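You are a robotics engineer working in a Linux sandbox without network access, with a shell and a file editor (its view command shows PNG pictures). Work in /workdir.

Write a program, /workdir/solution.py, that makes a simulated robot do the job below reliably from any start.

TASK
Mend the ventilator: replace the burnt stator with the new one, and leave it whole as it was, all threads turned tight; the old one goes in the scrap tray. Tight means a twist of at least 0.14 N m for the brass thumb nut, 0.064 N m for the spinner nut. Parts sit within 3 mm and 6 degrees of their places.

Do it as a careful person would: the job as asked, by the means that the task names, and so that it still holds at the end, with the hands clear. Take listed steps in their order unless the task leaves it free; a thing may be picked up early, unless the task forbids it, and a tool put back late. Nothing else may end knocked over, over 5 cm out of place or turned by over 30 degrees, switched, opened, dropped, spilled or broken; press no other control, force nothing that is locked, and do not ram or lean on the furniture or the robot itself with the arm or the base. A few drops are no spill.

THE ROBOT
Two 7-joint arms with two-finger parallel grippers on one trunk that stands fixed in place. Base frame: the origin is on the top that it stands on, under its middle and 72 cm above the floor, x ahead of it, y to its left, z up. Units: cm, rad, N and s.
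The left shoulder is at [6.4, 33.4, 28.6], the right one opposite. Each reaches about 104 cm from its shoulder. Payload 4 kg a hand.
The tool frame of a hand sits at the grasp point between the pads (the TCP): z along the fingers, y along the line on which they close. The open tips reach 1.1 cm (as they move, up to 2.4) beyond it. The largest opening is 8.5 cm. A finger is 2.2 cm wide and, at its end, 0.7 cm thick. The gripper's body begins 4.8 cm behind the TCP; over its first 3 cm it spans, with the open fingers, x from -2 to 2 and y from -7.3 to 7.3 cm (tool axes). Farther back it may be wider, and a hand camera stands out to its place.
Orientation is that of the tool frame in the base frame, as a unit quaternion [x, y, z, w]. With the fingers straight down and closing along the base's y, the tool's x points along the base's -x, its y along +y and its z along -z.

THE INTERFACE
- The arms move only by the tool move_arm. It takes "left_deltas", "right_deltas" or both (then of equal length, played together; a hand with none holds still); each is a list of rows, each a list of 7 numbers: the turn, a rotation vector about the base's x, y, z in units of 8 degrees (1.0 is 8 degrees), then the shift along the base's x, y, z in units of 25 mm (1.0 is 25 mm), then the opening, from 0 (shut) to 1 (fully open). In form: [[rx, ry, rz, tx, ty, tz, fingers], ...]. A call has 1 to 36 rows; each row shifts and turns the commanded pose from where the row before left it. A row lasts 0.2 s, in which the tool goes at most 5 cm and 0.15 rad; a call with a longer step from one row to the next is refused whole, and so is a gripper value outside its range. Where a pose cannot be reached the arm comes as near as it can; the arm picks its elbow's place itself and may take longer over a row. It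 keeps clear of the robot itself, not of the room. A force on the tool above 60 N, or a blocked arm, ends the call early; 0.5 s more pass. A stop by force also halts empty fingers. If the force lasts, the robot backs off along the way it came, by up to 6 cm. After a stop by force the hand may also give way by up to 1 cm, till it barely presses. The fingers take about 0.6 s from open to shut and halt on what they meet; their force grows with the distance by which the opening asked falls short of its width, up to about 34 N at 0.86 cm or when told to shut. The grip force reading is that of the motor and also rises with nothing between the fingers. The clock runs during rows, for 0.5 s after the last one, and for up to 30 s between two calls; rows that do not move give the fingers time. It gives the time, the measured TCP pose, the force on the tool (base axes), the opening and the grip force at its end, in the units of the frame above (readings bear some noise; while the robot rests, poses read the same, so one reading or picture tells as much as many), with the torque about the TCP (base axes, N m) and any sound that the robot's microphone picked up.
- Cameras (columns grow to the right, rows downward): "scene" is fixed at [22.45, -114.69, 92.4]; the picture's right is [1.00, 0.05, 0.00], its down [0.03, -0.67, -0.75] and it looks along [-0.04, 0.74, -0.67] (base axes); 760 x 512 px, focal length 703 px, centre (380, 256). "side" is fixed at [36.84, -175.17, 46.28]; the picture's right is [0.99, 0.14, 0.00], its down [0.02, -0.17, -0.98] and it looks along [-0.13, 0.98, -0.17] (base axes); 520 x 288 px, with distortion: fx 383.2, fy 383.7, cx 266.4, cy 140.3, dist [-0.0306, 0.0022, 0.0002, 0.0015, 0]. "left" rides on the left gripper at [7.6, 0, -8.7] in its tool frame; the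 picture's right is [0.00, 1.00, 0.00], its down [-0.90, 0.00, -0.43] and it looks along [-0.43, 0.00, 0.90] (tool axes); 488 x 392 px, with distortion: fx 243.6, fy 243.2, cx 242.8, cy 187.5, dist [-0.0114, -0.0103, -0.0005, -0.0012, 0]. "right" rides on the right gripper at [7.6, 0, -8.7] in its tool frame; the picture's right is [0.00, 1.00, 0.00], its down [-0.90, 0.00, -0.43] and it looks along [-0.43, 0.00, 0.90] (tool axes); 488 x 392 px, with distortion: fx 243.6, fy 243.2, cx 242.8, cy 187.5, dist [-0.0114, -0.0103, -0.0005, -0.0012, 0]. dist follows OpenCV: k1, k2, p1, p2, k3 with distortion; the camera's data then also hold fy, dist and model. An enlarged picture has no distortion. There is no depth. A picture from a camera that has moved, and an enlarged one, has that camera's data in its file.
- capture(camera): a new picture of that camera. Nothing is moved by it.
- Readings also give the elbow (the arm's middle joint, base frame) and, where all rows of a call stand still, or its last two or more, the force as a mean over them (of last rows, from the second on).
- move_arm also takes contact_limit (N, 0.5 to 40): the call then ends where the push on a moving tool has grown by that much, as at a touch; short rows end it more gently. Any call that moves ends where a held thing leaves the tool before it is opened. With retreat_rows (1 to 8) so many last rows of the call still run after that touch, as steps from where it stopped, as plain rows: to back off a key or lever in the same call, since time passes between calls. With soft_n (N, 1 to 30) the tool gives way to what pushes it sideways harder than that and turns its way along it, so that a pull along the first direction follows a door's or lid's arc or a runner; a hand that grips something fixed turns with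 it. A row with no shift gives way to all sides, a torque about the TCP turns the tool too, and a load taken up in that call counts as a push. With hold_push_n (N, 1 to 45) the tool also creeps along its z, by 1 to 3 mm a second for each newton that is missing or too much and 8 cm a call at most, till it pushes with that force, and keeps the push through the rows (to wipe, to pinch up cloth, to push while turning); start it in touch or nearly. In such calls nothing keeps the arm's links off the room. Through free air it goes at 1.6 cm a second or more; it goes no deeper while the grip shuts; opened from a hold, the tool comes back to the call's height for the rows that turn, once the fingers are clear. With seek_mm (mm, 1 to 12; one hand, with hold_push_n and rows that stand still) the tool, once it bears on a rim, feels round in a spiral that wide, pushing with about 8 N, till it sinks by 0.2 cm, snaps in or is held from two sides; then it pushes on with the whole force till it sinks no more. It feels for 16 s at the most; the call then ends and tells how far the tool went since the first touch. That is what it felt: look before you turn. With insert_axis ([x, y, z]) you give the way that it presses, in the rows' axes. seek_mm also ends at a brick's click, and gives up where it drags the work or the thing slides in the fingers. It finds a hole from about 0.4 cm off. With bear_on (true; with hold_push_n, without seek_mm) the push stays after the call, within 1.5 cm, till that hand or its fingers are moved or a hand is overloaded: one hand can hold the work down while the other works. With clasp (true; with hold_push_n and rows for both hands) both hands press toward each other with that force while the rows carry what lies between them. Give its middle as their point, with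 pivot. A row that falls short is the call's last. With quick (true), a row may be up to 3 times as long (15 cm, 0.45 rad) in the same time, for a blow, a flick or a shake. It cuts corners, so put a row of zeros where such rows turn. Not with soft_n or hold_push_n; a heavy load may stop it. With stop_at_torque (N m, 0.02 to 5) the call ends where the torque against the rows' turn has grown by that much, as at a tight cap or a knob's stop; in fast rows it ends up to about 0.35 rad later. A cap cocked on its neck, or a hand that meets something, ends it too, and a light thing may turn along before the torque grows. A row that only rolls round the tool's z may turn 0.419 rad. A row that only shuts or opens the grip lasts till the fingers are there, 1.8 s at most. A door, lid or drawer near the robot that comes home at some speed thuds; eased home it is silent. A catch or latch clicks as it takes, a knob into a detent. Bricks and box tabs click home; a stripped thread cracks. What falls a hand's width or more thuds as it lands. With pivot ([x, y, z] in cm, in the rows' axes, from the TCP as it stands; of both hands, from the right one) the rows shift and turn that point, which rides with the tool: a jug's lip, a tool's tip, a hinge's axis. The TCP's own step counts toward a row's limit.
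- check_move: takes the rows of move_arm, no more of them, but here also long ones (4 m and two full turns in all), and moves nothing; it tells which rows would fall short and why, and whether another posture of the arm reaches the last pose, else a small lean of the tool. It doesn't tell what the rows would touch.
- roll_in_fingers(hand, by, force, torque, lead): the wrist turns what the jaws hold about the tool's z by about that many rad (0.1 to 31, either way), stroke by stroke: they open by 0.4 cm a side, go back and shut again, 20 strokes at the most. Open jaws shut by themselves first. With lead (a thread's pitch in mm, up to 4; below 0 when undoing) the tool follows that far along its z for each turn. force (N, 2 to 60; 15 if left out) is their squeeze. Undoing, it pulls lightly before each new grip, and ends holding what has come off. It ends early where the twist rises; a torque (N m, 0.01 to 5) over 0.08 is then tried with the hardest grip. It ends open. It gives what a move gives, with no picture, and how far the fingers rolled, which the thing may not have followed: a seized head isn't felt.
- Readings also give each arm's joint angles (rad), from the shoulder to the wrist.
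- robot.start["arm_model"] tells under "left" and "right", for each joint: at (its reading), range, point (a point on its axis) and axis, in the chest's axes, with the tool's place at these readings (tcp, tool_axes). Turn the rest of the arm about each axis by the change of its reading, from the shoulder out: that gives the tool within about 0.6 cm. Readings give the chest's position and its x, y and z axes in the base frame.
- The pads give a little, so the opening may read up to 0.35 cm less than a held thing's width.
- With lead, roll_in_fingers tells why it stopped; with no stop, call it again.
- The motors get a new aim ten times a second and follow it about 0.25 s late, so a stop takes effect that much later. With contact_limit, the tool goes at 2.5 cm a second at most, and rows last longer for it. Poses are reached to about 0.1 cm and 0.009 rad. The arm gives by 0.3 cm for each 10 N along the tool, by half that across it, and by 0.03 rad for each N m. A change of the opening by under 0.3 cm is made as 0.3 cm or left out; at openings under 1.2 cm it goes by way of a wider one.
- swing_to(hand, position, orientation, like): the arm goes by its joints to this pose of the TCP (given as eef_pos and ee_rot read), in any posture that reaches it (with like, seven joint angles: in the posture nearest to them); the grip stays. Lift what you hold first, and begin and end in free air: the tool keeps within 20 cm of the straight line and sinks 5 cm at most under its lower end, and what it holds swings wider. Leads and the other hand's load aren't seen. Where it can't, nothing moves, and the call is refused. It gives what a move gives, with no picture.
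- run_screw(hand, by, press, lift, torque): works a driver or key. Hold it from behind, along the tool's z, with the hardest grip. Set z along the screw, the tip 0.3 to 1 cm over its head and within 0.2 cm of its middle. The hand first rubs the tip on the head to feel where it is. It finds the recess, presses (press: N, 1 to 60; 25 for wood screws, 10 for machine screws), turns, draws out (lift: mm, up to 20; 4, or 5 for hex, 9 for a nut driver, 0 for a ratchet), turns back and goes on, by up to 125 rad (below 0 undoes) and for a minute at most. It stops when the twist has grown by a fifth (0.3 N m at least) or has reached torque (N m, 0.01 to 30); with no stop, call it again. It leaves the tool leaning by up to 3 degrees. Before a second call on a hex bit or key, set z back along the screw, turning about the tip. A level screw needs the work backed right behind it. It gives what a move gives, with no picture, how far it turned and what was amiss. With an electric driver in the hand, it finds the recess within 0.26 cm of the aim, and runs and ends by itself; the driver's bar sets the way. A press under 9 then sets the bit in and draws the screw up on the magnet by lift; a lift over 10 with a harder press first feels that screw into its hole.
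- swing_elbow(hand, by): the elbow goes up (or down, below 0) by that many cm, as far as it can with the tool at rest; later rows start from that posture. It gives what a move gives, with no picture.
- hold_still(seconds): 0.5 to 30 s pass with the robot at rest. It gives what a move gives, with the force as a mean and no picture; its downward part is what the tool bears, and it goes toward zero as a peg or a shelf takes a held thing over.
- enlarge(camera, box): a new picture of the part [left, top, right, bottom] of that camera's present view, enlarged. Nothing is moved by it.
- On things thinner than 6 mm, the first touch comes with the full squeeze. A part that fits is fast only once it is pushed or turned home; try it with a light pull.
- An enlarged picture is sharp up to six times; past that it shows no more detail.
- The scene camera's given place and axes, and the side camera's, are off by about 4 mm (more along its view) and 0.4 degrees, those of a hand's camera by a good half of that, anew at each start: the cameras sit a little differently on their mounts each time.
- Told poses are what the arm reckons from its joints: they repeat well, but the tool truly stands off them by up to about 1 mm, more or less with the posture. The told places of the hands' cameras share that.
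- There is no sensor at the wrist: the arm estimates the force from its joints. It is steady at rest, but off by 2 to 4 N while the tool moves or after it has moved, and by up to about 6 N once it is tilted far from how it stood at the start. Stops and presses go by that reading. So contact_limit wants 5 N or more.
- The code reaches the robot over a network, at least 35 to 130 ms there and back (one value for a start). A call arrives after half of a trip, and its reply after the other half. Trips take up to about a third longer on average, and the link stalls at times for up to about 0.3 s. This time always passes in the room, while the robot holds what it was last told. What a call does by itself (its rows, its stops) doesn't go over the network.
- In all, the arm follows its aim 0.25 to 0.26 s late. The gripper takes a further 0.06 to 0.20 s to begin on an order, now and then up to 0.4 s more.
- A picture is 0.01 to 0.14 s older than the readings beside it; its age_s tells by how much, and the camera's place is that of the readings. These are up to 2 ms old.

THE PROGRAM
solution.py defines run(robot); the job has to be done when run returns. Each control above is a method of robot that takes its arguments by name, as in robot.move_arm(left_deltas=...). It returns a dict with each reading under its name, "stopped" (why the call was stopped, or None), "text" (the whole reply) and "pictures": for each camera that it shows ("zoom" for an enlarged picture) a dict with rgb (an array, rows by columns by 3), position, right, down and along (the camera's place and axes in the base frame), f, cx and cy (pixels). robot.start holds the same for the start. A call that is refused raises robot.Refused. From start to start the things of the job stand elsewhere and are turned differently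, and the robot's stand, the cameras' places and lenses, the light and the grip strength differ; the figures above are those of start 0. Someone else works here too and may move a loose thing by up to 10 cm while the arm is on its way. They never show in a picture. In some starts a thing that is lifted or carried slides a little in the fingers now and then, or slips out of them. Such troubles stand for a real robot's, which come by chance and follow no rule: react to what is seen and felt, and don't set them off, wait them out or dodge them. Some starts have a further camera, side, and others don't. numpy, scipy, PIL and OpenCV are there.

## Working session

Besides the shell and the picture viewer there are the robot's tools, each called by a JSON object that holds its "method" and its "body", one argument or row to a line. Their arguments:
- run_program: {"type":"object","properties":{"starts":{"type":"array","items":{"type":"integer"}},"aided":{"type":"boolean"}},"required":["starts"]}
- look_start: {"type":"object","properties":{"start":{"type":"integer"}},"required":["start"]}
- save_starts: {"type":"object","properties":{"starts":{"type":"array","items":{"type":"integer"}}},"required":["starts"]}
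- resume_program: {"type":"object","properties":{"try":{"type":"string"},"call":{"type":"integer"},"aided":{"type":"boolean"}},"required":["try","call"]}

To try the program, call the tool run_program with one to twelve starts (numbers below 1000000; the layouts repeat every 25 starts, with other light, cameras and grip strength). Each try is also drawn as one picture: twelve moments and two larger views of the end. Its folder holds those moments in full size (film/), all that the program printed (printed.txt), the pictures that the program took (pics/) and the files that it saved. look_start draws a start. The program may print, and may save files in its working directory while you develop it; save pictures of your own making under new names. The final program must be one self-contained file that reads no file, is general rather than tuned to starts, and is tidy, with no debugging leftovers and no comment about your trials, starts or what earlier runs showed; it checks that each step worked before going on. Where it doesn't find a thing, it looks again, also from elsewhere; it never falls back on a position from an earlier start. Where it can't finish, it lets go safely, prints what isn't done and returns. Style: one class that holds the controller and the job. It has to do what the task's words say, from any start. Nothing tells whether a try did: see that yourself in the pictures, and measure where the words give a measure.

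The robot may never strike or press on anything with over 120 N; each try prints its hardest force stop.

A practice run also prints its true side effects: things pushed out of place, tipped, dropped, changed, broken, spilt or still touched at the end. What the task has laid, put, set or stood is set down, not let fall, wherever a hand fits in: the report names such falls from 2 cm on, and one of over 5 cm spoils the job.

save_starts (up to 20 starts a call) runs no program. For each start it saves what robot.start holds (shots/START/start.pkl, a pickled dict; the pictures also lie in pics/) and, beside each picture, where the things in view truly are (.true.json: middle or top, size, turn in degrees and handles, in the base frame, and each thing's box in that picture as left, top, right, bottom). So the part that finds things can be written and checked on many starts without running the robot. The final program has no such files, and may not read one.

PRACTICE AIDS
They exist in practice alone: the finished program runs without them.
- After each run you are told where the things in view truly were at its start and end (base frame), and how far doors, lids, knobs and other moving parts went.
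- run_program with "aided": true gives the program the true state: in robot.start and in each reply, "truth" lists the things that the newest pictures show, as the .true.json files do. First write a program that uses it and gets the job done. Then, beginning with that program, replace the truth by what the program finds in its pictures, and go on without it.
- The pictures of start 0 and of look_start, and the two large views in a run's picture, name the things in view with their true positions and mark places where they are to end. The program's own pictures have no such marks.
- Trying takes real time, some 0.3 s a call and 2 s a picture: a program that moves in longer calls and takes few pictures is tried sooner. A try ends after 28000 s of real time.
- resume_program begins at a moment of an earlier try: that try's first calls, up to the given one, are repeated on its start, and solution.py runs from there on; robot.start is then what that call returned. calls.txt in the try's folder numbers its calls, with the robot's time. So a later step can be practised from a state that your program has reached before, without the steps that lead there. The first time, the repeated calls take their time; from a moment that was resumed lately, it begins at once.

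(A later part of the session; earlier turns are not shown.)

```bash
cd /workdir; cat src/47_find.py src/50_survey.py
```

```text
    # ------------------------------------------------------------------ recognising things

    def looks(self, name):
        return self.LOOKS.get(name) or self.LOOKS[self.kind(name)]

    def coloured(self, view, name):
        """The pixels that have a thing's colour."""
        looks, (red, yellow, light) = self.looks(name), self.tints(view)
        fits = (np.abs(np.dstack([red, yellow]) - self.arm[view.hand].tint - looks.tint) < looks.leeway).all(2)
        return (fits & (looks.shade * (light - 4.55) >= -0.15)).astype(np.float32)

    def share(self, view, name, pose):
        """How much of a thing at this pose shows its colour."""
        looks = self.looks(name)
        points = [self.heading(angle) * radius + self.UP * looks.level
                  for angle in range(0, 360, 15) for radius in np.linspace(*looks.ring, 5)[1:]]
        return self.sample(self.coloured(view, name), self.project(view, [pose[0] + points @ pose[1].T])).mean()

    def blobs(self, view, name, height=0.0):
        """Places at a height where the picture has a thing's colour in its size, with a rating, the best first."""
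        looks = self.looks(name)
        step = looks.beyond / 12
        places = self.grid(self.BENCH_LOW, self.BENCH_HIGH, step, height + looks.level)
        shown = self.sample(self.coloured(view, name), self.project(view, places))
        radii = np.hypot(*np.mgrid[-16:17, -16:17]) * step
        on, off = (radii >= looks.ring[0]) & (radii <= looks.ring[1]), np.abs(radii / step - 14) < 2
        rating = cv2.filter2D(shown, -1, on / on.sum() - off / off.sum())
        rating = cv2.GaussianBlur(rating, (0, 0), 1.5)
        rating[np.linalg.norm(places - view.eye, axis=2) > 1.7 * (view.eye[2] - height)] = 0.0
        peaks = (rating > 0.2) & (rating == ndimage.maximum_filter(rating, 19))
        return sorted(zip(rating[peaks], (places[peaks] - self.UP * looks.level).tolist()), reverse=True)

    def blade_yaw(self, views, place, near):
        """The impeller's yaw, as the one of its three likenesses that is nearest to a given yaw."""
        angles = np.arange(0, 360, 2.0)
        rings = [[place + radius * self.heading(angle) + 1.2 * self.UP for angle in angles] for radius in (4, 5, 6, 7)]
        teal = sum(self.sample(self.coloured(view, "impeller"), self.project(view, rings)).sum(0) for view in views)
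        blade = np.degrees(np.angle(teal @ np.exp(3j * np.radians(angles)))) / 3
        return near + self.wrap(blade - 96.4 - near, 120)

    def tray_view(self, view):
        """The picture reduced to tray and bench, so that nothing in front of them adds an edge."""
        red = self.coloured(view, "tray")
        nearest = ndimage.distance_transform_edt(red + self.bench_mask(view) == 0, return_indices=True)[1]
        return self.view(dict(view.picture, rgb=np.dstack([50 + 100 * red[tuple(nearest)]] * 3)), view.hand)

    def recognise(self, view, name, pose, reach, twist):
        """The pose of a thing that a close look shows near the given one, or None."""
        kind = self.kind(name)
        spans = (reach, reach, 0, twist if kind in ("stator", "shell", "tray") else 0)
        found, agreement = self.fit([self.tray_view(view) if kind == "tray" else view], kind, pose, spans)
        sure = self.looks(name).sure
        if agreement > sure and (self.share(view, name, found) > 0.15 or name in self.built and agreement > 1.25 * sure):
            return found
        return None

    def inspect(self, hand, name, pose=None):
        """Take a close look at a thing where it is booked, or roughly at a pose, and book it. Returns whether it is there."""
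        looks, rough = self.looks(name), pose is not None
        pose = pose or self.things[name]
        view = self.zoom(hand, pose[0] + self.UP * (3.0 if name == "impeller" else looks.level), looks.field)
        twist = (90 if name == "shell" else 45) if rough else 10
        found = self.recognise(view, name, pose, min(0.4 * looks.field + 0.2, 3.0), twist)
        if found is None:
            return False
        self.things[name] = found
        self.built.discard(name)
        if name in self.seats and np.linalg.norm(found[0] - self.entry(name)) < 0.9:
            self.built.add(name)
        if name == "impeller" or name == "spinner" and name in self.built:
            place, yaw = self.things["impeller"][0], self.yaw(self.things["impeller"])
            self.things["impeller"] = place, self.spin(self.blade_yaw([self.snap(hand)], place, yaw))
        return True

    def support(self, place):
        """The height of the surface at a place: the base's top, the tray's floor or the bench."""
        for name, halves, height in (("base", (6.5, 7.5), self.BASE_TOP), ("tray", (6.2, 6.2), self.TRAY_FLOOR)):
            if name in self.things and (np.abs((place - self.things[name][0]) @ self.things[name][1])[:2] < halves).all():
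                return height
        return 0.0

    def sight(self, view, name):
        """Take a close look at whatever may be a thing in the picture just taken. Returns whether it is found."""
        guesses = []
        for height in (0.0,) if name == "tray" else (0.0, self.TRAY_FLOOR, self.BASE_TOP):
            guesses += [(rating, np.array(place)) for rating, place in self.blobs(view, name, height)
                        if name == "tray" or self.support(np.array(place)) == height]
        others = [pose[0] for other, pose in self.things.items() if other != name and self.kind(other) == self.kind(name)]
        guesses = [place for _, place in sorted(guesses, key=lambda guess: -guess[0])
                   if self.on_bench(place) and all(np.linalg.norm(place - other) > 1.5 for other in others)]
        turn = self.things[name][1] if name in self.things else np.eye(3)
        return any(self.inspect(view.hand, name, (place, turn)) for place in guesses[:4])

    def inspect_held(self, hand):
        """See how the part sits in the fingers. Returns whether it is still held as it was taken."""
        held = self.arm[hand].held
        kind, looks, pose = self.kind(held.name), self.looks(held.name), self.compose(self.pose(hand), held.pose)
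        view = self.zoom(hand, pose[0] + self.UP * 0.7 * self.part(held.name).height, looks.field - 0.5)
        frame, twist = self.spin(self.hand_yaw(hand)), 4 if kind in ("stator", "shell") else 0
        found, agreement = self.fit([view], kind, pose, (0.9, 0.15, 0.9, twist, 0 if kind == "spinner" else 12), frame)
        if agreement < looks.sure:
            return False
        sunk, tilt = pose[0][2] - found[0][2], np.degrees(Rotation.from_matrix(found[1] @ pose[1].T).as_rotvec() @ frame[:, 1])
        if abs(sunk) < 0.3 and abs(tilt) < 3.0:
            found, tilt = self.fit([view], kind, pose, (0.9, 0.15, 0, twist), frame)[0], 0.0
        held.pose = self.compose(self.invert(self.pose(hand)), found)
        return sunk < 0.6 and abs(tilt) < 4.0

    def inspect_seat(self, hand, name):
        """Measure the studs or the shaft that a part is to go on."""
        kind, (place, turn) = self.kind(name), self.seats[name]
        shape, height, field = {"stator": ("studs", 7.0, 6.4), "shell": ("studs", 7.0, 6.4), "nut": ("stud", 8.5, 2.2),
                                "spinner": ("impeller", 13.8, 3.0)}.get(kind, ("shaft", 13.0, 2.2))
        view = self.zoom(hand, np.r_[place[:2], height], field)
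        pose = np.r_[place[:2], self.part("impeller").seat if shape == "impeller" else 0.0], turn
        found, agreement = self.fit([view], shape, pose, (0.5, 0.5, 0, 4 if shape == "studs" else 0))
        if agreement > 0.3:
            self.seats[name] = np.r_[found[0][:2], place[2]], found[1]

    # ------------------------------------------------------------------ finding things

    def lookouts(self, hand, place, height, count):
        """Reachable poses that look down on a place from different sides, in the order of the wrist's turn."""
        for lean in (0, -25, 25):
            yaws = np.arange(0, 360, 20.0)
            turns = self.tool(yaws, lean)
            places = np.r_[place[:2], 0.0] - height * turns[:, :, 2]
            usable = self.ease(hand, places, turns, self.FULL_GAP) > -3.0
            if usable.sum() >= 3:
                order = np.argsort(self.postures(hand, places[usable], turns[usable])[0][:, 6])
                picks = order[np.unique(np.linspace(0, len(order) - 1, count).round().astype(int))]
                return list(zip(places[usable][picks], turns[usable][picks]))
        return []

    def tour(self, hand, poses):
        """Go to those of the poses that the hand can get to, and give a picture at each."""
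        self.rest(self.other(hand))
        for pose in poses:
            try:
                self.travel(hand, pose, self.FULL_GAP)
            except self.Blocked:
                continue
            yield self.snap(hand)

    def overlooks(self, hand):
        """Poses that together show this hand's half of the bench."""
        side = self.arm[hand].side
        return [(np.array([x, y * side, 36.0]), self.tool(yaw * side, lean))
                for x, y, yaw, lean in ((24, 52, 75, -20), (34, 42, 20, 0), (26, 16, -25, 0), (22, -8, -50, -15))]

    def chart(self, views):
        """Note the bare bench; whatever else stands on it and is not known becomes an obstacle."""
        bare = np.zeros_like(self.bare)
        for view in views:
            close = np.linalg.norm(self.cells - view.eye, axis=2) < 2.0 * view.eye[2]
            bare |= close & (self.sample(self.bench_mask(view), self.project(view, self.cells)) > 0.99)
        pieces = ndimage.label(ndimage.binary_opening(bare, iterations=2))[0]
        self.bare = pieces == np.argmax(np.bincount(pieces[pieces > 0], minlength=2))
        self.columns = np.zeros((0, 4))
        self.bounds = np.percentile(self.cells[self.bare][:, 1], (0.5, 99.5)) + [-25.0, 25.0]
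        self.front = np.percentile(np.where(self.bare, self.cells[..., 0], -99).max(0), 70)
        known = self.distances(self.cells.reshape(-1, 3)).reshape(self.bare.shape) < 2.0
        bench = ndimage.binary_closing(self.bare | known, iterations=2) | self.bare
        depth = ndimage.distance_transform_edt(~bench) * self.CELL
        behind = np.maximum.accumulate(self.bare[::-1], axis=0)[::-1]
        solid = (behind & (depth > 0.9) & (depth < 12))[::5, ::5]
        self.columns = np.c_[self.cells[::5, ::5][solid][:, :2], np.full(solid.sum(), 1.8),
                             np.minimum(30.0, 4.0 + 2.5 * depth[::5, ::5][solid])]

    def on_bench(self, place):
        return place[0] < self.front + 1.0

    def distances(self, places, skip=()):
        """How far these places lie from the nearest thing that stands on the bench."""
        columns = np.vstack([self.obstacles(skip), np.r_[self.MAST[0, :2], 8.0, 0.0]])
        return np.concatenate([(np.linalg.norm(chunk[:, None, :2] - columns[:, :2], axis=2) - columns[:, 2]).min(1)
                               for chunk in np.array_split(places, 1 + len(places) // 3000)])

    def clearing(self, hand):
        """A place with much bare bench round it, over which the hand can turn freely."""
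        share = ndimage.uniform_filter(self.bare.astype(float), 41)[::8, ::8].ravel()
        places, yaws = self.cells[::8, ::8].reshape(-1, 3)[share > 0.45], np.arange(0, 360, 60.0)
        ease = self.ease(hand, np.repeat(places + 14.0 * self.UP, len(yaws), axis=0),
                         self.tool(np.tile(yaws, len(places))), self.FULL_GAP)
        free = (ease.reshape(len(places), -1) > -2.0).mean(1)
        return places[np.argmax(free + share[share > 0.45] - np.linalg.norm(places - self.things["base"][0], axis=1) / 120)]

    def survey(self):
        """Look the bench over, calibrate the hands' cameras and find the ventilator, the new stator and the tray."""
        for hand in sorted(self.HANDS, key=lambda hand: -abs(self.arm[hand].aim[0][1])):
            self.raise_elbow(hand)
            self.rest(hand)
        views = []

        def gather(hand, poses):
            for view in self.tour(hand, poses):
                views.append(view)
                bench = [np.dstack(self.tints(own)[:2])[self.bench_mask(own) > 0] for own in views if own.hand == hand]
                self.arm[hand].tint = np.median(np.vstack(bench + [self.arm[hand].tint]), axis=0)
                for name in {"tray", "new stator"} - set(self.things):
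                    self.sight(view, name)

        for hand in self.HANDS:
            gather(hand, self.overlooks(hand))
        fans = [blob for view in views for blob in self.blobs(view, "impeller", self.part("impeller").seat)]
        if not fans:
            raise RuntimeError("the ventilator is nowhere to be seen")
        fan = np.array(max(fans)[1]) * [1, 1, 0]
        self.place_fan((fan, np.eye(3)), 0.0)
        self.helper, self.worker = sorted(self.HANDS, key=lambda hand: np.linalg.norm(self.arm[hand].points[0] - fan))
        first = len(views)
        gather(self.worker, self.lookouts(self.worker, fan, 28.0, 4))
        close = slice(first, len(views))
        self.chart(views)
        for hand in (self.helper, self.worker):
            gather(hand, self.lookouts(hand, self.clearing(hand), 14.0, 3))
            if self.calibrate(hand, [view for view in views if view.hand == hand]) < 40:
                raise RuntimeError("the %s hand's camera shows too little of the bench" % hand)
        views = [self.view(view.picture, view.hand) for view in views]
        base, agreement = self.fit(views[close] or views, "base", (fan, np.eye(3)), (2.5, 2.5, 0, 90))
        if agreement < 0.18:
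            raise RuntimeError("the ventilator's base cannot be made out")
        self.place_fan(base, self.blade_yaw(views[close] or views, base[0] + self.UP * self.part("impeller").seat, 0.0))
        for name in {"tray", "new stator"} - set(self.things):
            self.search(name)
        self.chart(views)

    def search(self, name):
        """Look for a thing: round about where it was expected, then all over the bench."""
        expected = self.things[name][0] if name in self.things else self.things["base"][0]
        places = self.cells[20::40, 10::40][self.bare[20::40, 10::40]]
        places = places[np.argsort(np.linalg.norm(places - expected, axis=1))]
        for place in [expected, *places]:
            for hand in sorted(self.HANDS, key=lambda hand: np.linalg.norm(self.arm[hand].points[0] - place) < 22.0
                               or self.arm[hand].side * place[1] < -25.0):
                poses = self.lookouts(hand, place, 22.0, 3 if place is expected else 2)
                if any(self.sight(view, name) for view in self.tour(hand, poses)):
                    return
                if poses and place is not expected:
                    break
        raise RuntimeError("the %s is nowhere to be seen" % name)

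    def find(self, hand, name):
        """Make sure of a thing's pose, from where the hand is if it can. Returns whether the thing was as booked."""
        if self.inspect(hand, name):
            return True
        if not self.sight(self.snap(hand), name):
            self.search(name)
        return False

    def recover(self, name):
        """Draw the hands back from a part that has slipped, and find it."""
        self.things[name][0][2] = 0.0
        for hand, arm in self.arm.items():
            if arm.aim[0][2] < 24.0:
                self.shift(hand, 5.0 * self.UP, stride=1.5)
        self.search(name)

    def place_fan(self, base, blades):
        """Book the ventilator's parts as built in, given the pose of its base and the yaw of its blades."""
        self.things.update(base=base, rotor=base)
        for name in ("burnt stator", "new stator", "shell", *self.STUDS, "collar", "impeller", "spinner"):
            offset = self.STUDS.get(name, np.zeros(3))
            self.seats[name] = self.compose(base, (offset + self.UP * self.part(name).seat, self.spin(self.bearing(offset))))
        self.seats["impeller"] = self.seats["impeller"][0], self.spin(blades)
        self.built = set(self.seats) - {"new stator"}
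        self.things.update({name: (self.seats[name][0].copy(), self.seats[name][1]) for name in self.built})
```

```bash
cd /workdir; cat src/60_handle.py src/70_job.py
```

```text
    # ------------------------------------------------------------------ choosing grips and places

    def motor(self):
        """The names of all that is on the base now."""
        return {"base", "rotor"} | self.built

    def opening(self, name):
        return min(self.FULL_GAP, self.part(name).width + 1.4)

    def grip_pose(self, name, place, yaw, lean):
        """The tool pose that grips an upright part at a place; arrays of places and yaws give arrays."""
        part, turn, slant = self.part(name), self.tool(yaw, lean), np.radians(abs(lean))
        beyond = (part.hold - part.floor - 1.1 * np.sin(slant)) / np.cos(slant)
        return place + self.UP * part.hold + turn[..., 2] * (beyond - self.tip(part.width)), turn

    def backed(self, pose):
        """The pose from which the camera shows what lies between the fingers at the given one."""
        return pose[0] + 7.0 * self.UP - 4.0 * pose[1][..., 2], pose[1]

    def grip_ease(self, name, hand, lean, places, yaws, at_motor=False):
        """The ease of each grip, with its approach."""
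        pose = self.grip_pose(name, np.broadcast_to(places, (len(yaws), 3)), yaws, lean)
        skip = {name} | (self.motor() if at_motor else set())
        ease = self.ease(hand, *pose, self.opening(name), skip)
        lift = self.CLEAR - self.part(name).seat if at_motor else 4.5
        for others in (self.backed(pose)[0], pose[0] + lift * self.UP):
            usable = np.isfinite(ease)
            ease[usable] = np.minimum(ease[usable], self.ease(hand, others[usable], pose[1][usable], self.opening(name), skip))
        if at_motor:
            twist = yaws - self.yaw(self.seats[name])
            if self.kind(name) == "nut":
                ease[np.abs(self.wrap(twist, 180)) > 16] = -np.inf
            elif name == "shell":
                ease -= np.abs(self.wrap(twist - 45, 180)) / 15
        return ease

    def grips(self, name, hand, lean):
        """The tool yaws with which this hand could take the part where it is, and their ease."""
        yaws = self.yaw(self.things[name]) + np.arange(0, 360, {"stator": 90.0, "shell": 15.0}.get(self.kind(name), 30.0))
        ease = self.grip_ease(name, hand, lean, self.things[name][0], yaws, name in self.built)
        return yaws[np.isfinite(ease)], ease[np.isfinite(ease)]

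    def ways(self, name, at_motor=True):
        """Hands and leans for handling a part, the preferred ones first."""
        hands = (self.helper, self.worker) if self.kind(name) == "stator" else (self.worker, self.helper)
        leans = self.part(name).leans + (() if at_motor else (0, -22, 20, -47, 35))
        return [(hand, lean) for lean in dict.fromkeys(leans) for hand in hands]

    def spots(self, name):
        """Free places on the bench for a part, the best first."""
        edge = ndimage.distance_transform_edt(ndimage.binary_closing(self.bare, iterations=3)) * self.CELL
        front = self.front - self.cells[..., 0]
        usable = (edge > 1.5) & (front > 2.2 + self.part(name).width / 2)
        places, front = self.cells[::3, ::3][usable[::3, ::3]], front[::3, ::3][usable[::3, ::3]]
        spare = self.distances(places, {name}) - self.part(name).radius
        if "new stator" in set(self.things) - self.built - {name}:
            spare = np.minimum(spare, np.linalg.norm(places - self.things["new stator"][0], axis=1) - 7.0 - self.part(name).radius)
        cost = (0.1 * np.linalg.norm(places - self.things["base"][0], axis=1)
                + 0.7 * np.maximum(4.0 - spare, 0) + 0.25 * np.maximum(9.0 - front, 0))
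        order = np.argsort(cost)
        return places[order][spare[order] > 0.8]

    def landing(self, name, hand, lean, from_yaw, onward=None):
        """The best free place and tool yaw for setting a part down, or None; onward rates them further."""
        spots = self.spots(name)
        for least, chunk in product((-2.5, -5.0), np.array_split(spots, 1 + len(spots) // 12)):
            places, yaws = np.repeat(chunk, 12, axis=0), np.tile(from_yaw + np.arange(-180, 180, 30.0), len(chunk))
            ease = self.grip_ease(name, hand, lean, places, yaws) - np.abs(yaws - from_yaw) / 150
            usable = np.flatnonzero(ease > least)
            if onward and len(usable):
                usable = usable[onward(places[usable], yaws[usable])]
            if len(usable):
                best = usable[np.argmax(ease[usable])]
                return places[best], yaws[best]
        return None

    def plan_parking(self, name, onward=None):
        """A grip, as hand, lean and yaw, and a place with a yaw for moving a part to the bench."""
        for hand, lean in self.ways(name, name in self.built):
            yaws, ease = self.grips(name, hand, lean)
            landing = self.landing(name, hand, lean, yaws[np.argmax(ease)], onward) if len(yaws) else None
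            if landing:
                return (hand, lean, yaws[np.argmax(ease)]), landing
        raise RuntimeError("no hand can move the %s to a free place" % name)

    def plan_carry(self, name, goal, ways, at_motor):
        """A grip, and the goal with a tool yaw, for carrying a part to a pose; None if there is none."""
        turns = self.yaw(goal) - self.yaw(self.things[name]) + np.arange(0, 360, self.part(name).period)
        for hand, lean in ways:
            yaws, ease = self.grips(name, hand, lean)
            if len(yaws):
                ends = yaws[:, None] + turns
                distinct, index = np.unique(np.round(ends % 360, 3), return_inverse=True)
                ease = (ease[:, None] - np.abs(self.wrap(turns)) / 150
                        + self.grip_ease(name, hand, lean, goal[0], distinct, at_motor)[index.reshape(ends.shape)])
                best = np.unravel_index(np.argmax(ease), ease.shape)
                if np.isfinite(ease[best]):
                    return (hand, lean, yaws[best[0]]), (goal[0], ends[best])
        return None

    def onward(self, name):
        """A test of places and yaws on the bench: can a grip that suits the motor take the part from there?"""
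        turns = np.arange(0, 360, 90.0)
        ways = [way for way in self.ways(name)
                if np.isfinite(self.grip_ease(name, *way, self.seats[name][0], self.yaw(self.seats[name]) + turns, True)).any()]
        return lambda places, yaws: np.any([self.grip_ease(name, *way, places, yaws + turn) > -2.5
                                            for way in ways for turn in turns], axis=0)

    # ------------------------------------------------------------------ handling parts

    def reach_for(self, name, hand, lean, yaw):
        """Look at a part and put the open fingers round it. Returns False when it has to be planned anew."""
        self.rest(self.other(hand))
        expected = self.things[name]
        self.travel(hand, self.backed(self.grip_pose(name, expected[0], yaw, lean)), self.opening(name))
        if not self.find(hand, name):
            return False
        turned = self.wrap(self.yaw(self.things[name]) - self.yaw(expected))
        if np.linalg.norm(self.things[name][0] - expected[0]) > 0.9 or abs(turned) > 8:
            return False
        pose, start = self.grip_pose(name, self.things[name][0], yaw + turned, lean), self.arm[hand].aim
        back = self.backed(pose)[0] - pose[0]
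        near = pose[0] + 0.6 * back, pose[1]
        if not self.reaches(hand, [near, pose]):
            self.arm[hand].barred.append(pose)
        elif self.glide(hand, near) and self.glide(hand, pose, stride=0.5, contact_limit=9):
            self.settle(hand, pose)
            return True
        self.glide(hand, start, stride=2.0)
        return False

    def take(self, name, hand, lean, yaw):
        """Grip a part and lift it clear. Returns whether the hand has it."""
        if not self.reach_for(name, hand, lean, yaw):
            return False
        arm, part = self.arm[hand], self.part(name)
        if abs(self.grip(hand, part.width - 1.2) - part.width + 0.05) > 0.25:
            self.grip(hand, self.opening(name))
            self.glide(hand, self.backed(arm.aim), stride=2.0)
            return False
        thing = self.things.pop(name)
        place, turn = self.compose(self.invert(self.pose(hand)), thing)
        arm.held = SimpleNamespace(name=name, lean=lean, pose=(place * [1, 0, 1], turn),
                                   twist=self.hand_yaw(hand) - self.yaw(thing))
        if name in self.built:
            self.built.remove(name)
            if name == "impeller":
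                self.seats[name] = self.seats[name][0], thing[1] @ self.spin(0.6 * self.KEY_PLAY)
            fit = self.STUD_TOP + 0.3 if self.kind(name) in ("stator", "nut") else self.SHAFT_TOP + 0.3
            self.shift(hand, self.UP * (fit - thing[0][2]), stride=0.35)
            self.shift(hand, self.UP * (self.CLEAR - fit), stride=1.5)
        else:
            self.shift(hand, self.UP * 4.0, stride=1.0)
        return True

    def carrying(self, hand, place, yaw):
        """The tool pose that holds the part upright at a place, with about this tool yaw."""
        held = self.arm[hand].held
        return self.compose((place, self.spin(yaw - held.twist)), self.invert(held.pose))

    def held_height(self, hand):
        return self.compose(self.pose(hand), self.arm[hand].held.pose)[0][2]

    def let_go(self, hand):
        """Open the fingers round a part that stands, back away and return its name."""
        name = self.arm[hand].held.name
        self.release(hand)
        self.grip(hand, self.opening(name))
        self.glide(hand, self.backed(self.arm[hand].aim), stride=1.5)
        return name

    def set_down(self, hand, place, yaw):
        """Lower the held part onto a free place. Returns False, still holding it, if something is in the way."""
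        hover = self.carrying(hand, place + 4.5 * self.UP, yaw)
        if np.linalg.norm(hover[0] - self.arm[hand].aim[0]) > 1.0:
            self.travel(hand, hover)
        self.inspect_held(hand)
        self.glide(hand, self.carrying(hand, place + 3.5 * self.UP, yaw), stride=1.0, contact_limit=9)
        for _ in range(2):
            self.glide(hand, self.carrying(hand, place - 0.5 * self.UP, yaw), stride=0.4, contact_limit=6)
            if self.held_height(hand) < place[2] + 0.9:
                name = self.let_go(hand)
                self.things[name][0][2] = place[2]
                return True
            self.shift(hand, 0.5 * self.UP)
        self.shift(hand, 4.0 * self.UP, stride=1.5)
        return False

    def put_aside(self, hand, landing=None):
        """Stand the held part on the bench and see that it is there."""
        arm = self.arm[hand]
        name = arm.held.name
        for _ in range(4):
            landing = landing or self.landing(name, hand, arm.held.lean, self.hand_yaw(hand))
            if landing is None:
                break
            if self.set_down(hand, *landing):
                self.find(hand, name)
                return
            self.columns = np.vstack([self.columns, (*landing[0][:2], 2.0 + self.part(name).radius, 4.5)])
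            landing = None
        raise RuntimeError("there is no free place for the %s" % name)

    def insert(self, hand, yaw):
        """Lower the held part onto its seat, feeling round for the holes. Returns whether it went home."""
        arm = self.arm[hand]
        name, seat = arm.held.name, self.entry(arm.held.name)
        self.travel(hand, self.carrying(hand, np.r_[seat[:2], self.CLEAR], yaw))
        if not self.inspect_held(hand):
            return False
        height = {"stator": self.STUD_TOP - 0.6, "nut": self.STUD_TOP + 0.4}.get(self.kind(name), self.SHAFT_TOP + 0.4)
        self.glide(hand, self.carrying(hand, np.r_[seat[:2], self.CLEAR], yaw), stride=1.0)
        for count, (offset, turn) in enumerate(self.probes(name)):
            if count % 4 == 1 and not self.inspect_held(hand):
                break
            pose = self.carrying(hand, np.r_[seat[:2], height] + offset, yaw + turn)
            self.glide(hand, pose, stride=1.0, contact_limit=12)
            self.settle(hand, pose)
            self.shift(hand, self.UP * (seat[2] - 0.35 - height), stride=0.3, contact_limit=6)
            if self.held_height(hand) < seat[2] + 0.22:
                self.built.add(self.let_go(hand))
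                self.things[name][0][2] = seat[2]
                return True
            height = self.held_height(hand) + 0.35
            self.shift(hand, 0.35 * self.UP)
        else:
            if name == "impeller":
                self.seats[name] = self.seats[name][0], self.seats[name][1] @ self.spin(120.0)
        self.shift(hand, self.UP * (self.CLEAR - height), stride=0.5)
        return False

    def entry(self, name):
        """Where a part comes to rest when it is lowered onto its seat; a nut rests on its thread's start."""
        thread = self.THREADS.get(self.kind(name))
        return self.seats[name][0] + self.UP * (thread.turns * thread.pitch if thread else 0.0)

    def probes(self, name):
        """Small shifts and turns to try, one after the other, while a part does not go down."""
        turns = {"shell": (1.5, -1.5), "stator": (1.5, -1.5), "impeller": (20, -20, 45, -45)}.get(self.kind(name), ())
        ring = [(0.13 * self.heading(angle), 0.0) for angle in (0, 180, 60, 240, 120, 300)]
        return [(np.zeros(3), turn) for turn in (0.0, 0.0, *turns)] + ring

    # ------------------------------------------------------------------ threads

    def stroke(self, name):
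        """The widest and easiest stroke with which the worker can turn a nut: its middle yaw, lean and rolls."""
        yaws = self.yaw(self.seats[name]) + np.arange(0, 360, 6.0)
        for half, lean in product(range(int(self.THREADS[self.kind(name)].sweep / 2), 23, -6), (0, 4, -4)):
            middles = self.grip_ease(name, self.worker, lean, self.things[name][0], yaws, True)
            if name != "spinner":
                middles[np.abs(self.wrap(yaws - yaws[0], 180)) + half > 49] = -np.inf
            rolls = np.linspace(-half, half, 1 + int(np.ceil(half / 12)))
            for yaw in yaws[np.argsort(-middles)][:np.isfinite(middles).sum()]:
                stroke = SimpleNamespace(name=name, yaw=yaw, lean=lean, rolls=rolls)
                poses = self.on_nut(stroke, rolls)
                wrist = self.postures(self.worker, *poses)[0][:, 6]
                ease = self.ease(self.worker, *poses, self.part(name).width + 0.8, self.motor())
                if np.isfinite(ease).all() and np.abs(wrist).max() < 2.85 and np.ptp(wrist) < 3.0:
                    return stroke
        raise RuntimeError("no hand can turn the %s" % name)

    def on_nut(self, stroke, roll=0.0):
        """The tool pose on a nut at a point of a stroke; an array of rolls gives arrays."""
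        place, turn = self.grip_pose(stroke.name, self.things[stroke.name][0], stroke.yaw, stroke.lean)
        return place + np.zeros(np.shape(roll) + (3,)), turn @ self.spin(-roll)

    def bar_blades(self, stroke):
        """Put the helper's shut fingers between two blades, so that the rotor cannot turn. Returns whether they are there."""
        fan, hand = self.things["base"][0], self.helper
        turning = self.postures(self.worker, *self.on_nut(stroke, stroke.rolls))[0]
        rival = self.spheres(self.worker, turning, self.opening("spinner"))
        poses = []
        for gap, skew, lean in product((0, 120, 240), (0, -15, 15, -30, 30), (50, 40, 60)):
            side = self.yaw(self.things["impeller"]) + self.BLADE_GAP + gap
            turn = self.tool(side + skew, lean)
            poses.append((fan + 7.2 * self.heading(side) + 10.3 * self.UP - self.tip(0) * turn[:, 2], turn, abs(skew) / 60))
        places, turns, skews = map(np.array, zip(*poses))
        ease = self.ease(hand, places, turns, 0.0, self.motor(), rival) - skews
        if not np.isfinite(ease).any():
            raise RuntimeError("no hand can hold the impeller")
        pose = places[np.argmax(ease)], turns[np.argmax(ease)]
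        try:
            self.travel(hand, (pose[0] + 4.0 * self.UP - 4.0 * pose[1][:, 2], pose[1]), 0.0)
        except self.Blocked:
            self.arm[hand].barred.append(pose)
            return False
        if self.glide(hand, pose, stride=0.5, contact_limit=9):
            return True
        self.free_blades()
        return False

    def free_blades(self):
        self.shift(self.helper, 4.0 * self.UP - 4.0 * self.arm[self.helper].aim[1][:, 2], stride=1.0)
        self.rest(self.helper)

    def start_turning(self, name):
        """Set the worker's open fingers round a nut on its thread. Returns the stroke, or None if the nut is gone."""
        for _ in range(5):
            stroke = self.stroke(name)
            with suppress(self.Blocked):
                if self.reach_for(name, self.worker, stroke.lean, stroke.yaw):
                    if name != "spinner" or self.bar_blades(stroke):
                        return stroke
                    self.glide(self.worker, self.backed(self.on_nut(stroke)), stride=1.5)
            if name not in self.built:
                return None
        raise RuntimeError("the fingers did not get round the %s" % name)

    def stop_turning(self, stroke):
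        """Take the hands off a nut."""
        if stroke.name == "spinner":
            self.free_blades()
        self.glide(self.worker, self.on_nut(stroke), gap=self.part(stroke.name).width + 0.8)
        self.glide(self.worker, self.backed(self.on_nut(stroke)), stride=1.5)

    def wind(self, stroke, turns, squeeze):
        """Turn a nut stroke by stroke, following its thread; turns above zero undo it."""
        name, rolls = stroke.name, stroke.rolls * np.sign(turns)
        width, place = self.part(name).width, self.things[name][0]
        rise = self.THREADS[self.kind(name)].pitch * (rolls[-1] - rolls[0]) / 360
        self.glide(self.worker, self.on_nut(stroke, rolls[0]), gap=width + 0.7)
        steps = []
        for _ in range(int(np.ceil(abs(turns) * 360 / (np.ptp(rolls) - 3.0)))):
            steps += [(*self.on_nut(stroke, roll), width - squeeze) for roll in rolls]
            steps.append((*steps[-1][:2], width + 0.7))
            place[2] = np.clip(place[2] + rise, self.seats[name][0][2], self.entry(name)[2])
            steps += [(*self.on_nut(stroke, roll), width + 0.7) for roll in rolls[-2::-1]]
        if not self.play(self.worker, steps):
            raise RuntimeError("the hand was stopped while turning the %s" % name)

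    def comes_off(self, stroke):
        """Try a nut with a light pull and leave it where it was."""
        hand, width = self.worker, self.part(stroke.name).width
        self.glide(hand, self.on_nut(stroke), gap=width + 0.7)
        self.grip(hand, width - 1.0)
        free = self.shift(hand, 0.6 * self.UP, stride=0.1, contact_limit=6)
        self.glide(hand, self.on_nut(stroke), stride=0.2)
        self.grip(hand, width + 0.7)
        return free

    def undo(self, name):
        """Unscrew a nut and stand it on the bench."""
        stroke = self.start_turning(name)
        for turns in (self.THREADS[self.kind(name)].turns + 0.3, 0.7, 1.5, 3.0):
            self.wind(stroke, turns, 0.6)
            if self.comes_off(stroke):
                self.stop_turning(stroke)
                return self.park(name)
        raise RuntimeError("the %s does not come off" % name)

    def tighten(self, stroke):
        """Run a nut down and turn it until the twist has risen. Returns whether it is tight."""
        hand, name, thread = self.worker, stroke.name, self.THREADS[self.kind(stroke.name)]
        self.wind(stroke, 0.5 - thread.turns if name == "spinner" else -thread.turns, 0.4)
        for _ in range(8):
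            self.glide(hand, self.on_nut(stroke, stroke.rolls[-1] - 3.0), gap=self.part(name).width + 0.7)
            self.now = self.robot.roll_in_fingers(hand=hand, by=float(np.radians(min(86.0, np.ptp(stroke.rolls) - 6.0))),
                                                  force=15.0, torque=thread.twist)
            self.arm[hand].aim, self.arm[hand].gap = self.pose(hand), self.now[hand + "_finger_gap"]
            if "torque asked for" in (self.now["stopped"] or ""):
                self.things[name][0][2] = self.seats[name][0][2]
                return not self.comes_off(stroke)
        return False

    def screw_on(self, name):
        """Put a nut on its thread and tighten it."""
        for _ in range(3):
            self.install(name)
            stroke = self.start_turning(name)
            if stroke is None:
                continue
            tight = self.tighten(stroke)
            self.stop_turning(stroke)
            if tight:
                return
            self.things[name][0][2] = self.entry(name)[2]
            self.undo(name)
        raise RuntimeError("the %s does not get tight" % name)

    # ------------------------------------------------------------------ the job

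    def attempts(self, name, step):
        """Repeat a step with a part until it reports success; a part that slips is looked for again."""
        for _ in range(10):
            try:
                if step():
                    return
            except self.Slipped:
                self.recover(name)
            except self.Blocked:
                for hand in self.HANDS:
                    if self.arm[hand].held:
                        self.put_aside(hand)
        raise RuntimeError("handling the %s failed again and again" % name)

    def park(self, name):
        """Take a part off the motor and stand it on the bench."""
        def step():
            if name in self.built:
                grip, landing = self.plan_parking(name)
                if self.take(name, *grip):
                    self.put_aside(grip[0], landing)
            return name not in self.built
        self.things.pop("room for the " + name, None)
        self.attempts(name, step)

    def scrap(self, name):
        """Stand a part in the tray."""
        def step():
            if self.in_tray(name):
                return True
            place, turn = self.things["tray"]
            goal = (place + self.UP * self.TRAY_FLOOR, turn)
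            plan = self.plan_carry(name, goal, self.ways(name, name in self.built), False)
            grip, landing = plan or self.plan_parking(name)
            if self.take(name, *grip):
                if plan:
                    self.lay_in_tray(grip[0], landing[1])
                else:
                    self.put_aside(grip[0], landing)
            return False
        self.attempts(name, step)

    def lay_in_tray(self, hand, yaw):
        """Check where the tray is now and lower the held part into it; failing that, stand it on the bench."""
        held, before = self.arm[hand].held, self.things["tray"]
        self.travel(hand, self.carrying(hand, before[0] + self.UP * (self.TRAY_FLOOR + 4.5), yaw))
        if self.inspect(hand, "tray") or self.sight(self.snap(hand), "tray"):
            tray = self.things["tray"]
            place, yaw = tray[0] + self.UP * self.TRAY_FLOOR, yaw + self.wrap(self.yaw(tray) - self.yaw(before), 90)
            if np.isfinite(self.grip_ease(held.name, hand, held.lean, place, np.array([yaw]))[0]):
                if self.set_down(hand, place, yaw):
                    self.find(hand, held.name)
                    return
        self.put_aside(hand)
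        self.search("tray")

    def in_tray(self, name):
        return np.abs(self.compose(self.invert(self.things["tray"]), self.things[name])[0]).max() < 2.8

    def install(self, name):
        """Fetch a part from the bench and seat it on the motor."""
        def step():
            if name in self.built:
                return True
            plan = self.plan_carry(name, self.seats[name], self.ways(name), True)
            if plan is None:
                grip, landing = self.plan_parking(name, self.onward(name))
                if self.take(name, *grip):
                    self.put_aside(grip[0], landing)
                return False
            (hand, lean, yaw), (place, end_yaw) = plan
            self.rest(self.other(hand))
            self.travel(hand, self.backed(self.grip_pose(name, place, end_yaw, lean)), self.opening(name))
            self.inspect_seat(hand, name)
            if self.take(name, hand, lean, yaw):
                twist = self.arm[hand].held.twist
                seat_yaw = end_yaw - twist + self.wrap(self.yaw(self.seats[name]) - end_yaw + twist, self.part(name).period)
                if self.insert(hand, seat_yaw + twist):
                    self.find(hand, name)
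                else:
                    self.put_aside(hand)
            return False
        self.attempts(name, step)

    def mend(self):
        """The whole job, step by step."""
        self.survey()
        for name in ("impeller", "shell"):
            self.things["room for the " + name] = self.plan_parking(name)[1][0], np.eye(3)
        self.undo("spinner")
        self.park("impeller")
        self.park("collar")
        for name in self.STUDS:
            self.undo(name)
        self.park("shell")
        self.scrap("burnt stator")
        self.install("new stator")
        self.install("shell")
        for name in reversed(self.STUDS):
            self.screw_on(name)
        self.install("collar")
        self.install("impeller")
        self.screw_on("spinner")
        for hand in self.HANDS:
            self.rest(hand)

    def give_up(self, reason):
        """Set down what is held, take the hands away and say what is left to do."""
        for hand, arm in self.arm.items():
            try:
                if arm.held:
                    self.put_aside(hand)
                if arm.aim[0][2] < 24.0:
                    self.grip(hand, min(self.FULL_GAP, self.now[hand + "_finger_gap"] + 1.0))
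                    self.shift(hand, 8.0 * self.UP, stride=1.0, contact_limit=15)
                self.rest(hand)
            except (RuntimeError, self.Blocked, self.Slipped, self.robot.Refused):
                print("The %s hand could not be taken clear." % hand)
        print("The ventilator is not mended: %s." % reason)


def run(robot):
    mender = Mender(robot)
    try:
        mender.mend()
    except (RuntimeError, Mender.Blocked, Mender.Slipped, robot.Refused) as trouble:
        mender.give_up(trouble)
```

```bash
cd /workdir/dev; ls; cat mk.sh; cat sub.py; cat tap.py; cat aid.py; cat aid2.py; cat lg.sh
```

```text
aid.py
aid2.py
allfake.sh
b1.py
b2.py
base.py
ch.py
d.py
ds.py
e1.py
e2.py
e3.py
e4.py
exp.py
fake.py
kin.py
lg.sh
mk.sh
mont.py
off.py
ortho.py
plot.py
sph.py
src_bak1
sub.py
t1.py
t10.py
t11.py
t12.py
t2.py
t3.py
t4.py
t5.py
t6.py
t7.py
t8.py
t9.py
tap.py
tv.py
cd /workdir; cat src/*.py dev/tap.py dev/${1:-aid}.py > solution.py; python3 -m pyflakes solution.py 2>/dev/null; python3 -c "import ast;ast.parse(open('/workdir/solution.py').read())"
def sub(f,a,b,n=1):
    f=f if '/' in f else __import__('glob').glob('/workdir/src/%s*.py'%f)[0]
    s=open(f).read(); assert s.count(a)>=1,(f,a)
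    assert n==0 or s.count(a)==n,('count',s.count(a),a)
    open(f,'w').write(s.replace(a,b))


# ---------------------------------------------------------------- practice only
import pickle, traceback
NAMES={'spinner':'spinner nut','impeller':'fan impeller','collar':'dust collar','nut':'brass thumb nut','shell':'front motor shell','tray':'scrap tray','rotor':'cage rotor','rear':'rear motor shell'}
class Tap:
    def __init__(s,robot):
        s.r=robot; s.start=robot.start; s.Refused=robot.Refused; s.n=0; s.f=open('log.txt','w'); s.truth=s.start.get('truth',[]); s.known={}; s.note(s.truth); s.t=0
    def note(s,truth):
        for n in {t['name'] for t in truth}: s.known[n]=[t for t in truth if t['name']==n]
    def say(s,*a):
        print('[%d %.0fs]'%(s.n,s.t),*a); print('#',*a,file=s.f,flush=True)
    def __getattr__(s,fn):
        def call(**k):
            s.n+=1
            try: r=getattr(s.r,fn)(**k)
            except s.Refused as e:
                s.say('REFUSED',fn,str(e)[:200]); raise
            if 'truth' in r: s.truth=r['truth']; s.note(s.truth)
            s.t=r.get('time',s.t)
            h=k.get('hand') or ('left' if 'left_deltas' in k else 'right' if 'right_deltas' in k else None)
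            opts={a:(len(b) if 'deltas' in a else b) for a,b in k.items() if a not in('like','orientation')}
            extra=[l[:220] for l in r['text'].split('\n') if l and not l.startswith(('left_','right_','chest','time','every row')) and 'joints allow' not in l]
            line='%d %.1f %s %s'%(s.n,s.t,fn,opts)
            if h and h+'_eef_pos' in r:
                R=Rotation.from_quat(r[h+'_ee_rot']).as_matrix()
                line+=' p%s yaw%.0f F%s T%s gap%.2f q%s'%(r[h+'_eef_pos'],Mender.yaw((0,R))+180,r[h+'_force'],r[h+'_wrist_torque'],r[h+'_finger_gap'],np.round(r[h+'_joint angles'],2).tolist())
            print(line,extra or '',file=s.f,flush=True)
            if fn in('move_arm','swing_to','hold_still') and any(('as was asked' not in e and 'mean' not in e and 'elbow' not in e) for e in extra): s.say('   !',fn,extra)
            return r
        return call
def brief(t): return '%s %s y%.0f t%s'%(t['name'][:9],t.get('centre',t.get('top')),t['yaw'],t.get('tilt'))
class Watched(Mender):
    records=[]
    def keep(s,fn,name,view,**more):
        if view is None: return
        pic=dict(view.picture); pic['rgb']=cv2.imencode('.jpg',pic['rgb'],[cv2.IMWRITE_JPEG_QUALITY,96,cv2.IMWRITE_JPEG_SAMPLING_FACTOR,cv2.IMWRITE_JPEG_SAMPLING_FACTOR_444])[1]
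        h=view.hand; held=s.arm[h].held
        s.records.append(dict(fn=fn,name=name,hand=h,picture=pic,mount=s.arm[h].mount.copy(),tint=s.arm[h].tint.copy(),tool=s.pose(h),gap=s.now[h+'_finger_gap'],call=s.robot.n,truth=s.robot.truth,
            things={n:(p.copy(),t.copy()) for n,(p,t) in s.things.items()},seats={n:(p.copy(),t.copy()) for n,(p,t) in s.seats.items()},built=set(s.built),held=held and dict(vars(held)),**more))
    def snap(s,h):
        v=super().snap(h); s.keep('snap',None,v); return v
    def true_pose(s,name,near=None,fresh=False):
        key=NAMES.get(s.kind(name),name); ts=[t for t in s.robot.truth if t['name']==key] if fresh else s.robot.known.get(key,[])
        out=[]
        for t in ts:
            yaw=t['yaw']-90; k=s.kind(name)
            if k=='tray':
                c=np.array(t.get('centre',t.get('top')),float); c[2]=0; out.append((c,s.spin(s.wrap(yaw,90)),t)); continue
            c=np.array(t['centre'],float); c[2]=t['foot_top_z'][0]
            if k=='impeller': c=c-s.spin(yaw)@[0.42,0.5,0]
            out.append((c,s.spin(yaw),t))
        if near is not None: out.sort(key=lambda o:np.linalg.norm(o[0]-near))
        return out[0] if out else None
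def traced(cls,*names):
    for n in names:
        def wrapper(s,*a,_f=getattr(cls,n),_n=n,**k):
            def fmt(x): return np.round(x,2).tolist() if isinstance(x,(np.ndarray,float)) else tuple(map(fmt,x)) if isinstance(x,tuple) else (x.name,round(x.yaw),x.lean,round(np.ptp(x.rolls))) if isinstance(x,SimpleNamespace) else x
            s.robot.say(_n,*map(fmt,a)); r=_f(s,*a,**k)
            if r is False: s.robot.say('   ',_n,'-> False')
            return r
        setattr(cls,n,wrapper)
traced(Watched,'take','set_down','insert','wind','tighten','comes_off','search','recover','bar_blades','unwind','swing')
def practise(cls,robot,job='mend'):
    tap=Tap(robot); m=cls(tap)
    try: getattr(m,job)(); tap.say('DONE')
    except Exception as e:
        tap.say('FAILED',repr(e)); print(traceback.format_exc()[-1800:])
    finally:
        pickle.dump(m.records,open('records.pkl','wb')); pickle.dump(dict(bare=m.bare,columns=m.columns,things=m.things,bounds=m.bounds,front=m.front,seats=m.seats,built=m.built),open('chart.pkl','wb'))
class Checked(Watched):
    "the real program; the truth is only compared and logged"
    ctx=None; last=None
    def zoom(s,h,middle,radius):
        v=super().zoom(h,middle,radius); s.keep(s.ctx[0],s.ctx[1],v,guess=s.ctx[2]); return v
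    def fit(s,*a):
        r=super().fit(*a); s.last=round(float(r[1]),2); return r
    def versus(s,name,pose):
        t=s.true_pose(name,pose[0],True)
        if not t: return 'no truth'
        per={'stator':90,'shell':180,'impeller':360,'tray':90}.get(s.kind(name))
        return 'err %s %s tilt %s'%((pose[0]-t[0]).round(2).tolist(),round(s.wrap(s.yaw(pose)-s.yaw(t),per),1) if per else '',t[2].get('tilt'))
    def inspect(s,h,name,pose=None):
        guess=pose or s.things[name]; s.ctx=('inspect',name,guess); r=super().inspect(h,name,pose); p=s.things[name] if r else guess
        s.robot.say('   inspect' if pose is None else '   try',name,r,s.last,p[0].round(2).tolist(),s.versus(name,p),'built' if name in s.built else '','rec',len(s.records)-1); return r
    def inspect_held(s,h):
        held=s.arm[h].held; p0=s.compose(s.pose(h),held.pose); s.ctx=('held',held.name,p0); r=super().inspect_held(h); p=s.compose(s.pose(h),held.pose)
        s.robot.say('   held',held.name,r,s.last,'moved',(p[0]-p0[0]).round(2).tolist(),'tilt %.1f'%np.degrees(np.arccos(min(1,p[1][2,2]))),s.versus(held.name,p),'rec',len(s.records)-1); return r
    def inspect_seat(s,h,name):
        s.ctx=('seat',name,s.seats[name]); super().inspect_seat(h,name); t=s.true_pose('rear',None,True); off=s.STUDS.get(name,np.zeros(3))
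        s.robot.say('   seat',name,s.last,t and ('err',(s.seats[name][0]-t[0]-t[1]@off)[:2].round(2).tolist()),round(s.yaw(s.seats[name]),1),[brief(t) for t in s.robot.truth if 'rear' in t['name'] or 'rotor' in t['name']])
    def survey(s):
        super().survey()
        s.robot.say('survey',s.worker,'front',s.front,'bounds',s.bounds,{h:(a.mount.round(2).tolist(),a.tint.round(2).tolist()) for h,a in s.arm.items()},'columns',len(s.columns))
        for n in ('burnt stator','impeller','new stator','tray'):
            t=s.true_pose(n,s.things[n][0]); s.robot.say('   ',n,s.things[n][0].round(2).tolist(),round(s.yaw(s.things[n]),1),t and (t[0].round(2).tolist(),round(s.yaw(t),1)))
    def recover(s,name):
        s.robot.capture(camera='scene'); s.robot.say('SLIP',name,[brief(t) for t in s.robot.truth]); return super().recover(name)
    def mend(s):
        super().mend(); s.robot.capture(camera='scene'); s.robot.say([brief(t) for t in s.robot.truth])
def run(robot): practise(Checked,robot)
class Checked(Watched):
    "the real program; the truth is only compared and logged"
    ctx=None; last=None
    def zoom(s,h,middle,radius):
        v=super().zoom(h,middle,radius); s.keep(s.ctx[0],s.ctx[1],v,guess=s.ctx[2]); return v
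    def fit(s,*a):
        r=super().fit(*a); s.last=round(float(r[1]),2); return r
    def versus(s,name,pose):
        t=s.true_pose(name,pose[0],True)
        if not t: return 'no truth'
        per={'stator':90,'shell':180,'impeller':360,'tray':90}.get(s.kind(name))
        return 'err %s %s tilt %s'%((pose[0]-t[0]).round(2).tolist(),round(s.wrap(s.yaw(pose)-s.yaw(t),per),1) if per else '',t[2].get('tilt'))
    def inspect(s,h,name,pose=None):
        guess=pose or s.things[name]; s.ctx=('inspect',name,guess); r=super().inspect(h,name,pose); p=s.things[name] if r else guess
        s.robot.say('   inspect' if pose is None else '   try',name,r,s.last,p[0].round(2).tolist(),s.versus(name,p),'built' if name in s.built else '','rec',len(s.records)-1); return r
    def inspect_held(s,h):
        held=s.arm[h].held; p0=s.compose(s.pose(h),held.pose); s.ctx=('held',held.name,p0); r=super().inspect_held(h); p=s.compose(s.pose(h),held.pose)
        s.robot.say('   held',held.name,r,s.last,'moved',(p[0]-p0[0]).round(2).tolist(),'tilt %.1f'%np.degrees(np.arccos(min(1,p[1][2,2]))),s.versus(held.name,p),'rec',len(s.records)-1); return r
    def inspect_seat(s,h,name):
        s.ctx=('seat',name,s.seats[name]); super().inspect_seat(h,name); t=s.true_pose('rear',None,True); off=s.STUDS.get(name,np.zeros(3))
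        s.robot.say('   seat',name,s.last,t and ('err',(s.seats[name][0]-t[0]-t[1]@off)[:2].round(2).tolist()),round(s.yaw(s.seats[name]),1),[brief(t) for t in s.robot.truth if 'rear' in t['name'] or 'rotor' in t['name']])
    def survey(s):
        super().survey()
        s.robot.say('survey',s.worker,'front',s.front,'bounds',s.bounds,{h:(a.mount.round(2).tolist(),a.tint.round(2).tolist()) for h,a in s.arm.items()},'columns',len(s.columns))
        for n in ('burnt stator','impeller','new stator','tray'):
            t=s.true_pose(n,s.things[n][0]); s.robot.say('   ',n,s.things[n][0].round(2).tolist(),round(s.yaw(s.things[n]),1),t and (t[0].round(2).tolist(),round(s.yaw(t),1)))
    def recover(s,name):
        s.robot.capture(camera='scene'); s.robot.say('SLIP',name,[brief(t) for t in s.robot.truth]); return super().recover(name)
    def mend(s):
        super().mend(); s.robot.capture(camera='scene'); s.robot.say([brief(t) for t in s.robot.truth])

class KeyTest(Checked):
    def yaws(s):
        s.robot.capture(camera=s.worker); T={t['name']:t['yaw'] for t in s.robot.truth}
        if 'cage rotor' not in T:
            s.robot.capture(camera='scene'); T.update({t['name']:t['yaw'] for t in s.robot.truth})
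        return [T.get(n) for n in('cage rotor','fan impeller','spinner nut')]
    def mend(s):
        super().mend(); s.robot.say('JOB DONE')
        k=s.start_turning('spinner'); h=s.worker
        s.glide(h,s.on_nut(k,-40),gap=3.9); s.grip(h,2.6); s.pause(h); s.robot.say('key',-40,s.yaws(),s.now[h+'_wrist_torque'])
        for roll in range(-32,50,8):
            s.glide(h,s.on_nut(k,roll)); s.pause(h); y=s.yaws(); s.robot.say('key',roll,y,s.now[h+'_wrist_torque'],s.now[s.helper+'_force'])
            if None not in y and s.wrap(y[2]-y[1]-first)>19 if roll>-32 else False: break
            if roll==-32: first=y[2]-y[1]
        s.grip(h,4.0); s.stop_turning(k); s.robot.say('key end',s.yaws())
        for h in s.HANDS: s.rest(h)
def run(robot): practise(KeyTest,robot)
# lg.sh run from to
awk -v a=$2 -v b=$3 '($1!="#" && $1>=a && $1<=b){p=1} ($1!="#" && $1>b){exit} p' /workdir/runs/$1/log.txt | grep -v "check_move {[^}]*} *$\|#    ! " | sed -E "s/\"(left|right) joints allow[^\"]*\",? ?//; s/_deltas//; s/'//g; s/, /,/g; s/\[\]$//; s/the force on the tool changed by as much as was asked.*/CONTACT/" | cut -c1-${4:-300}
```

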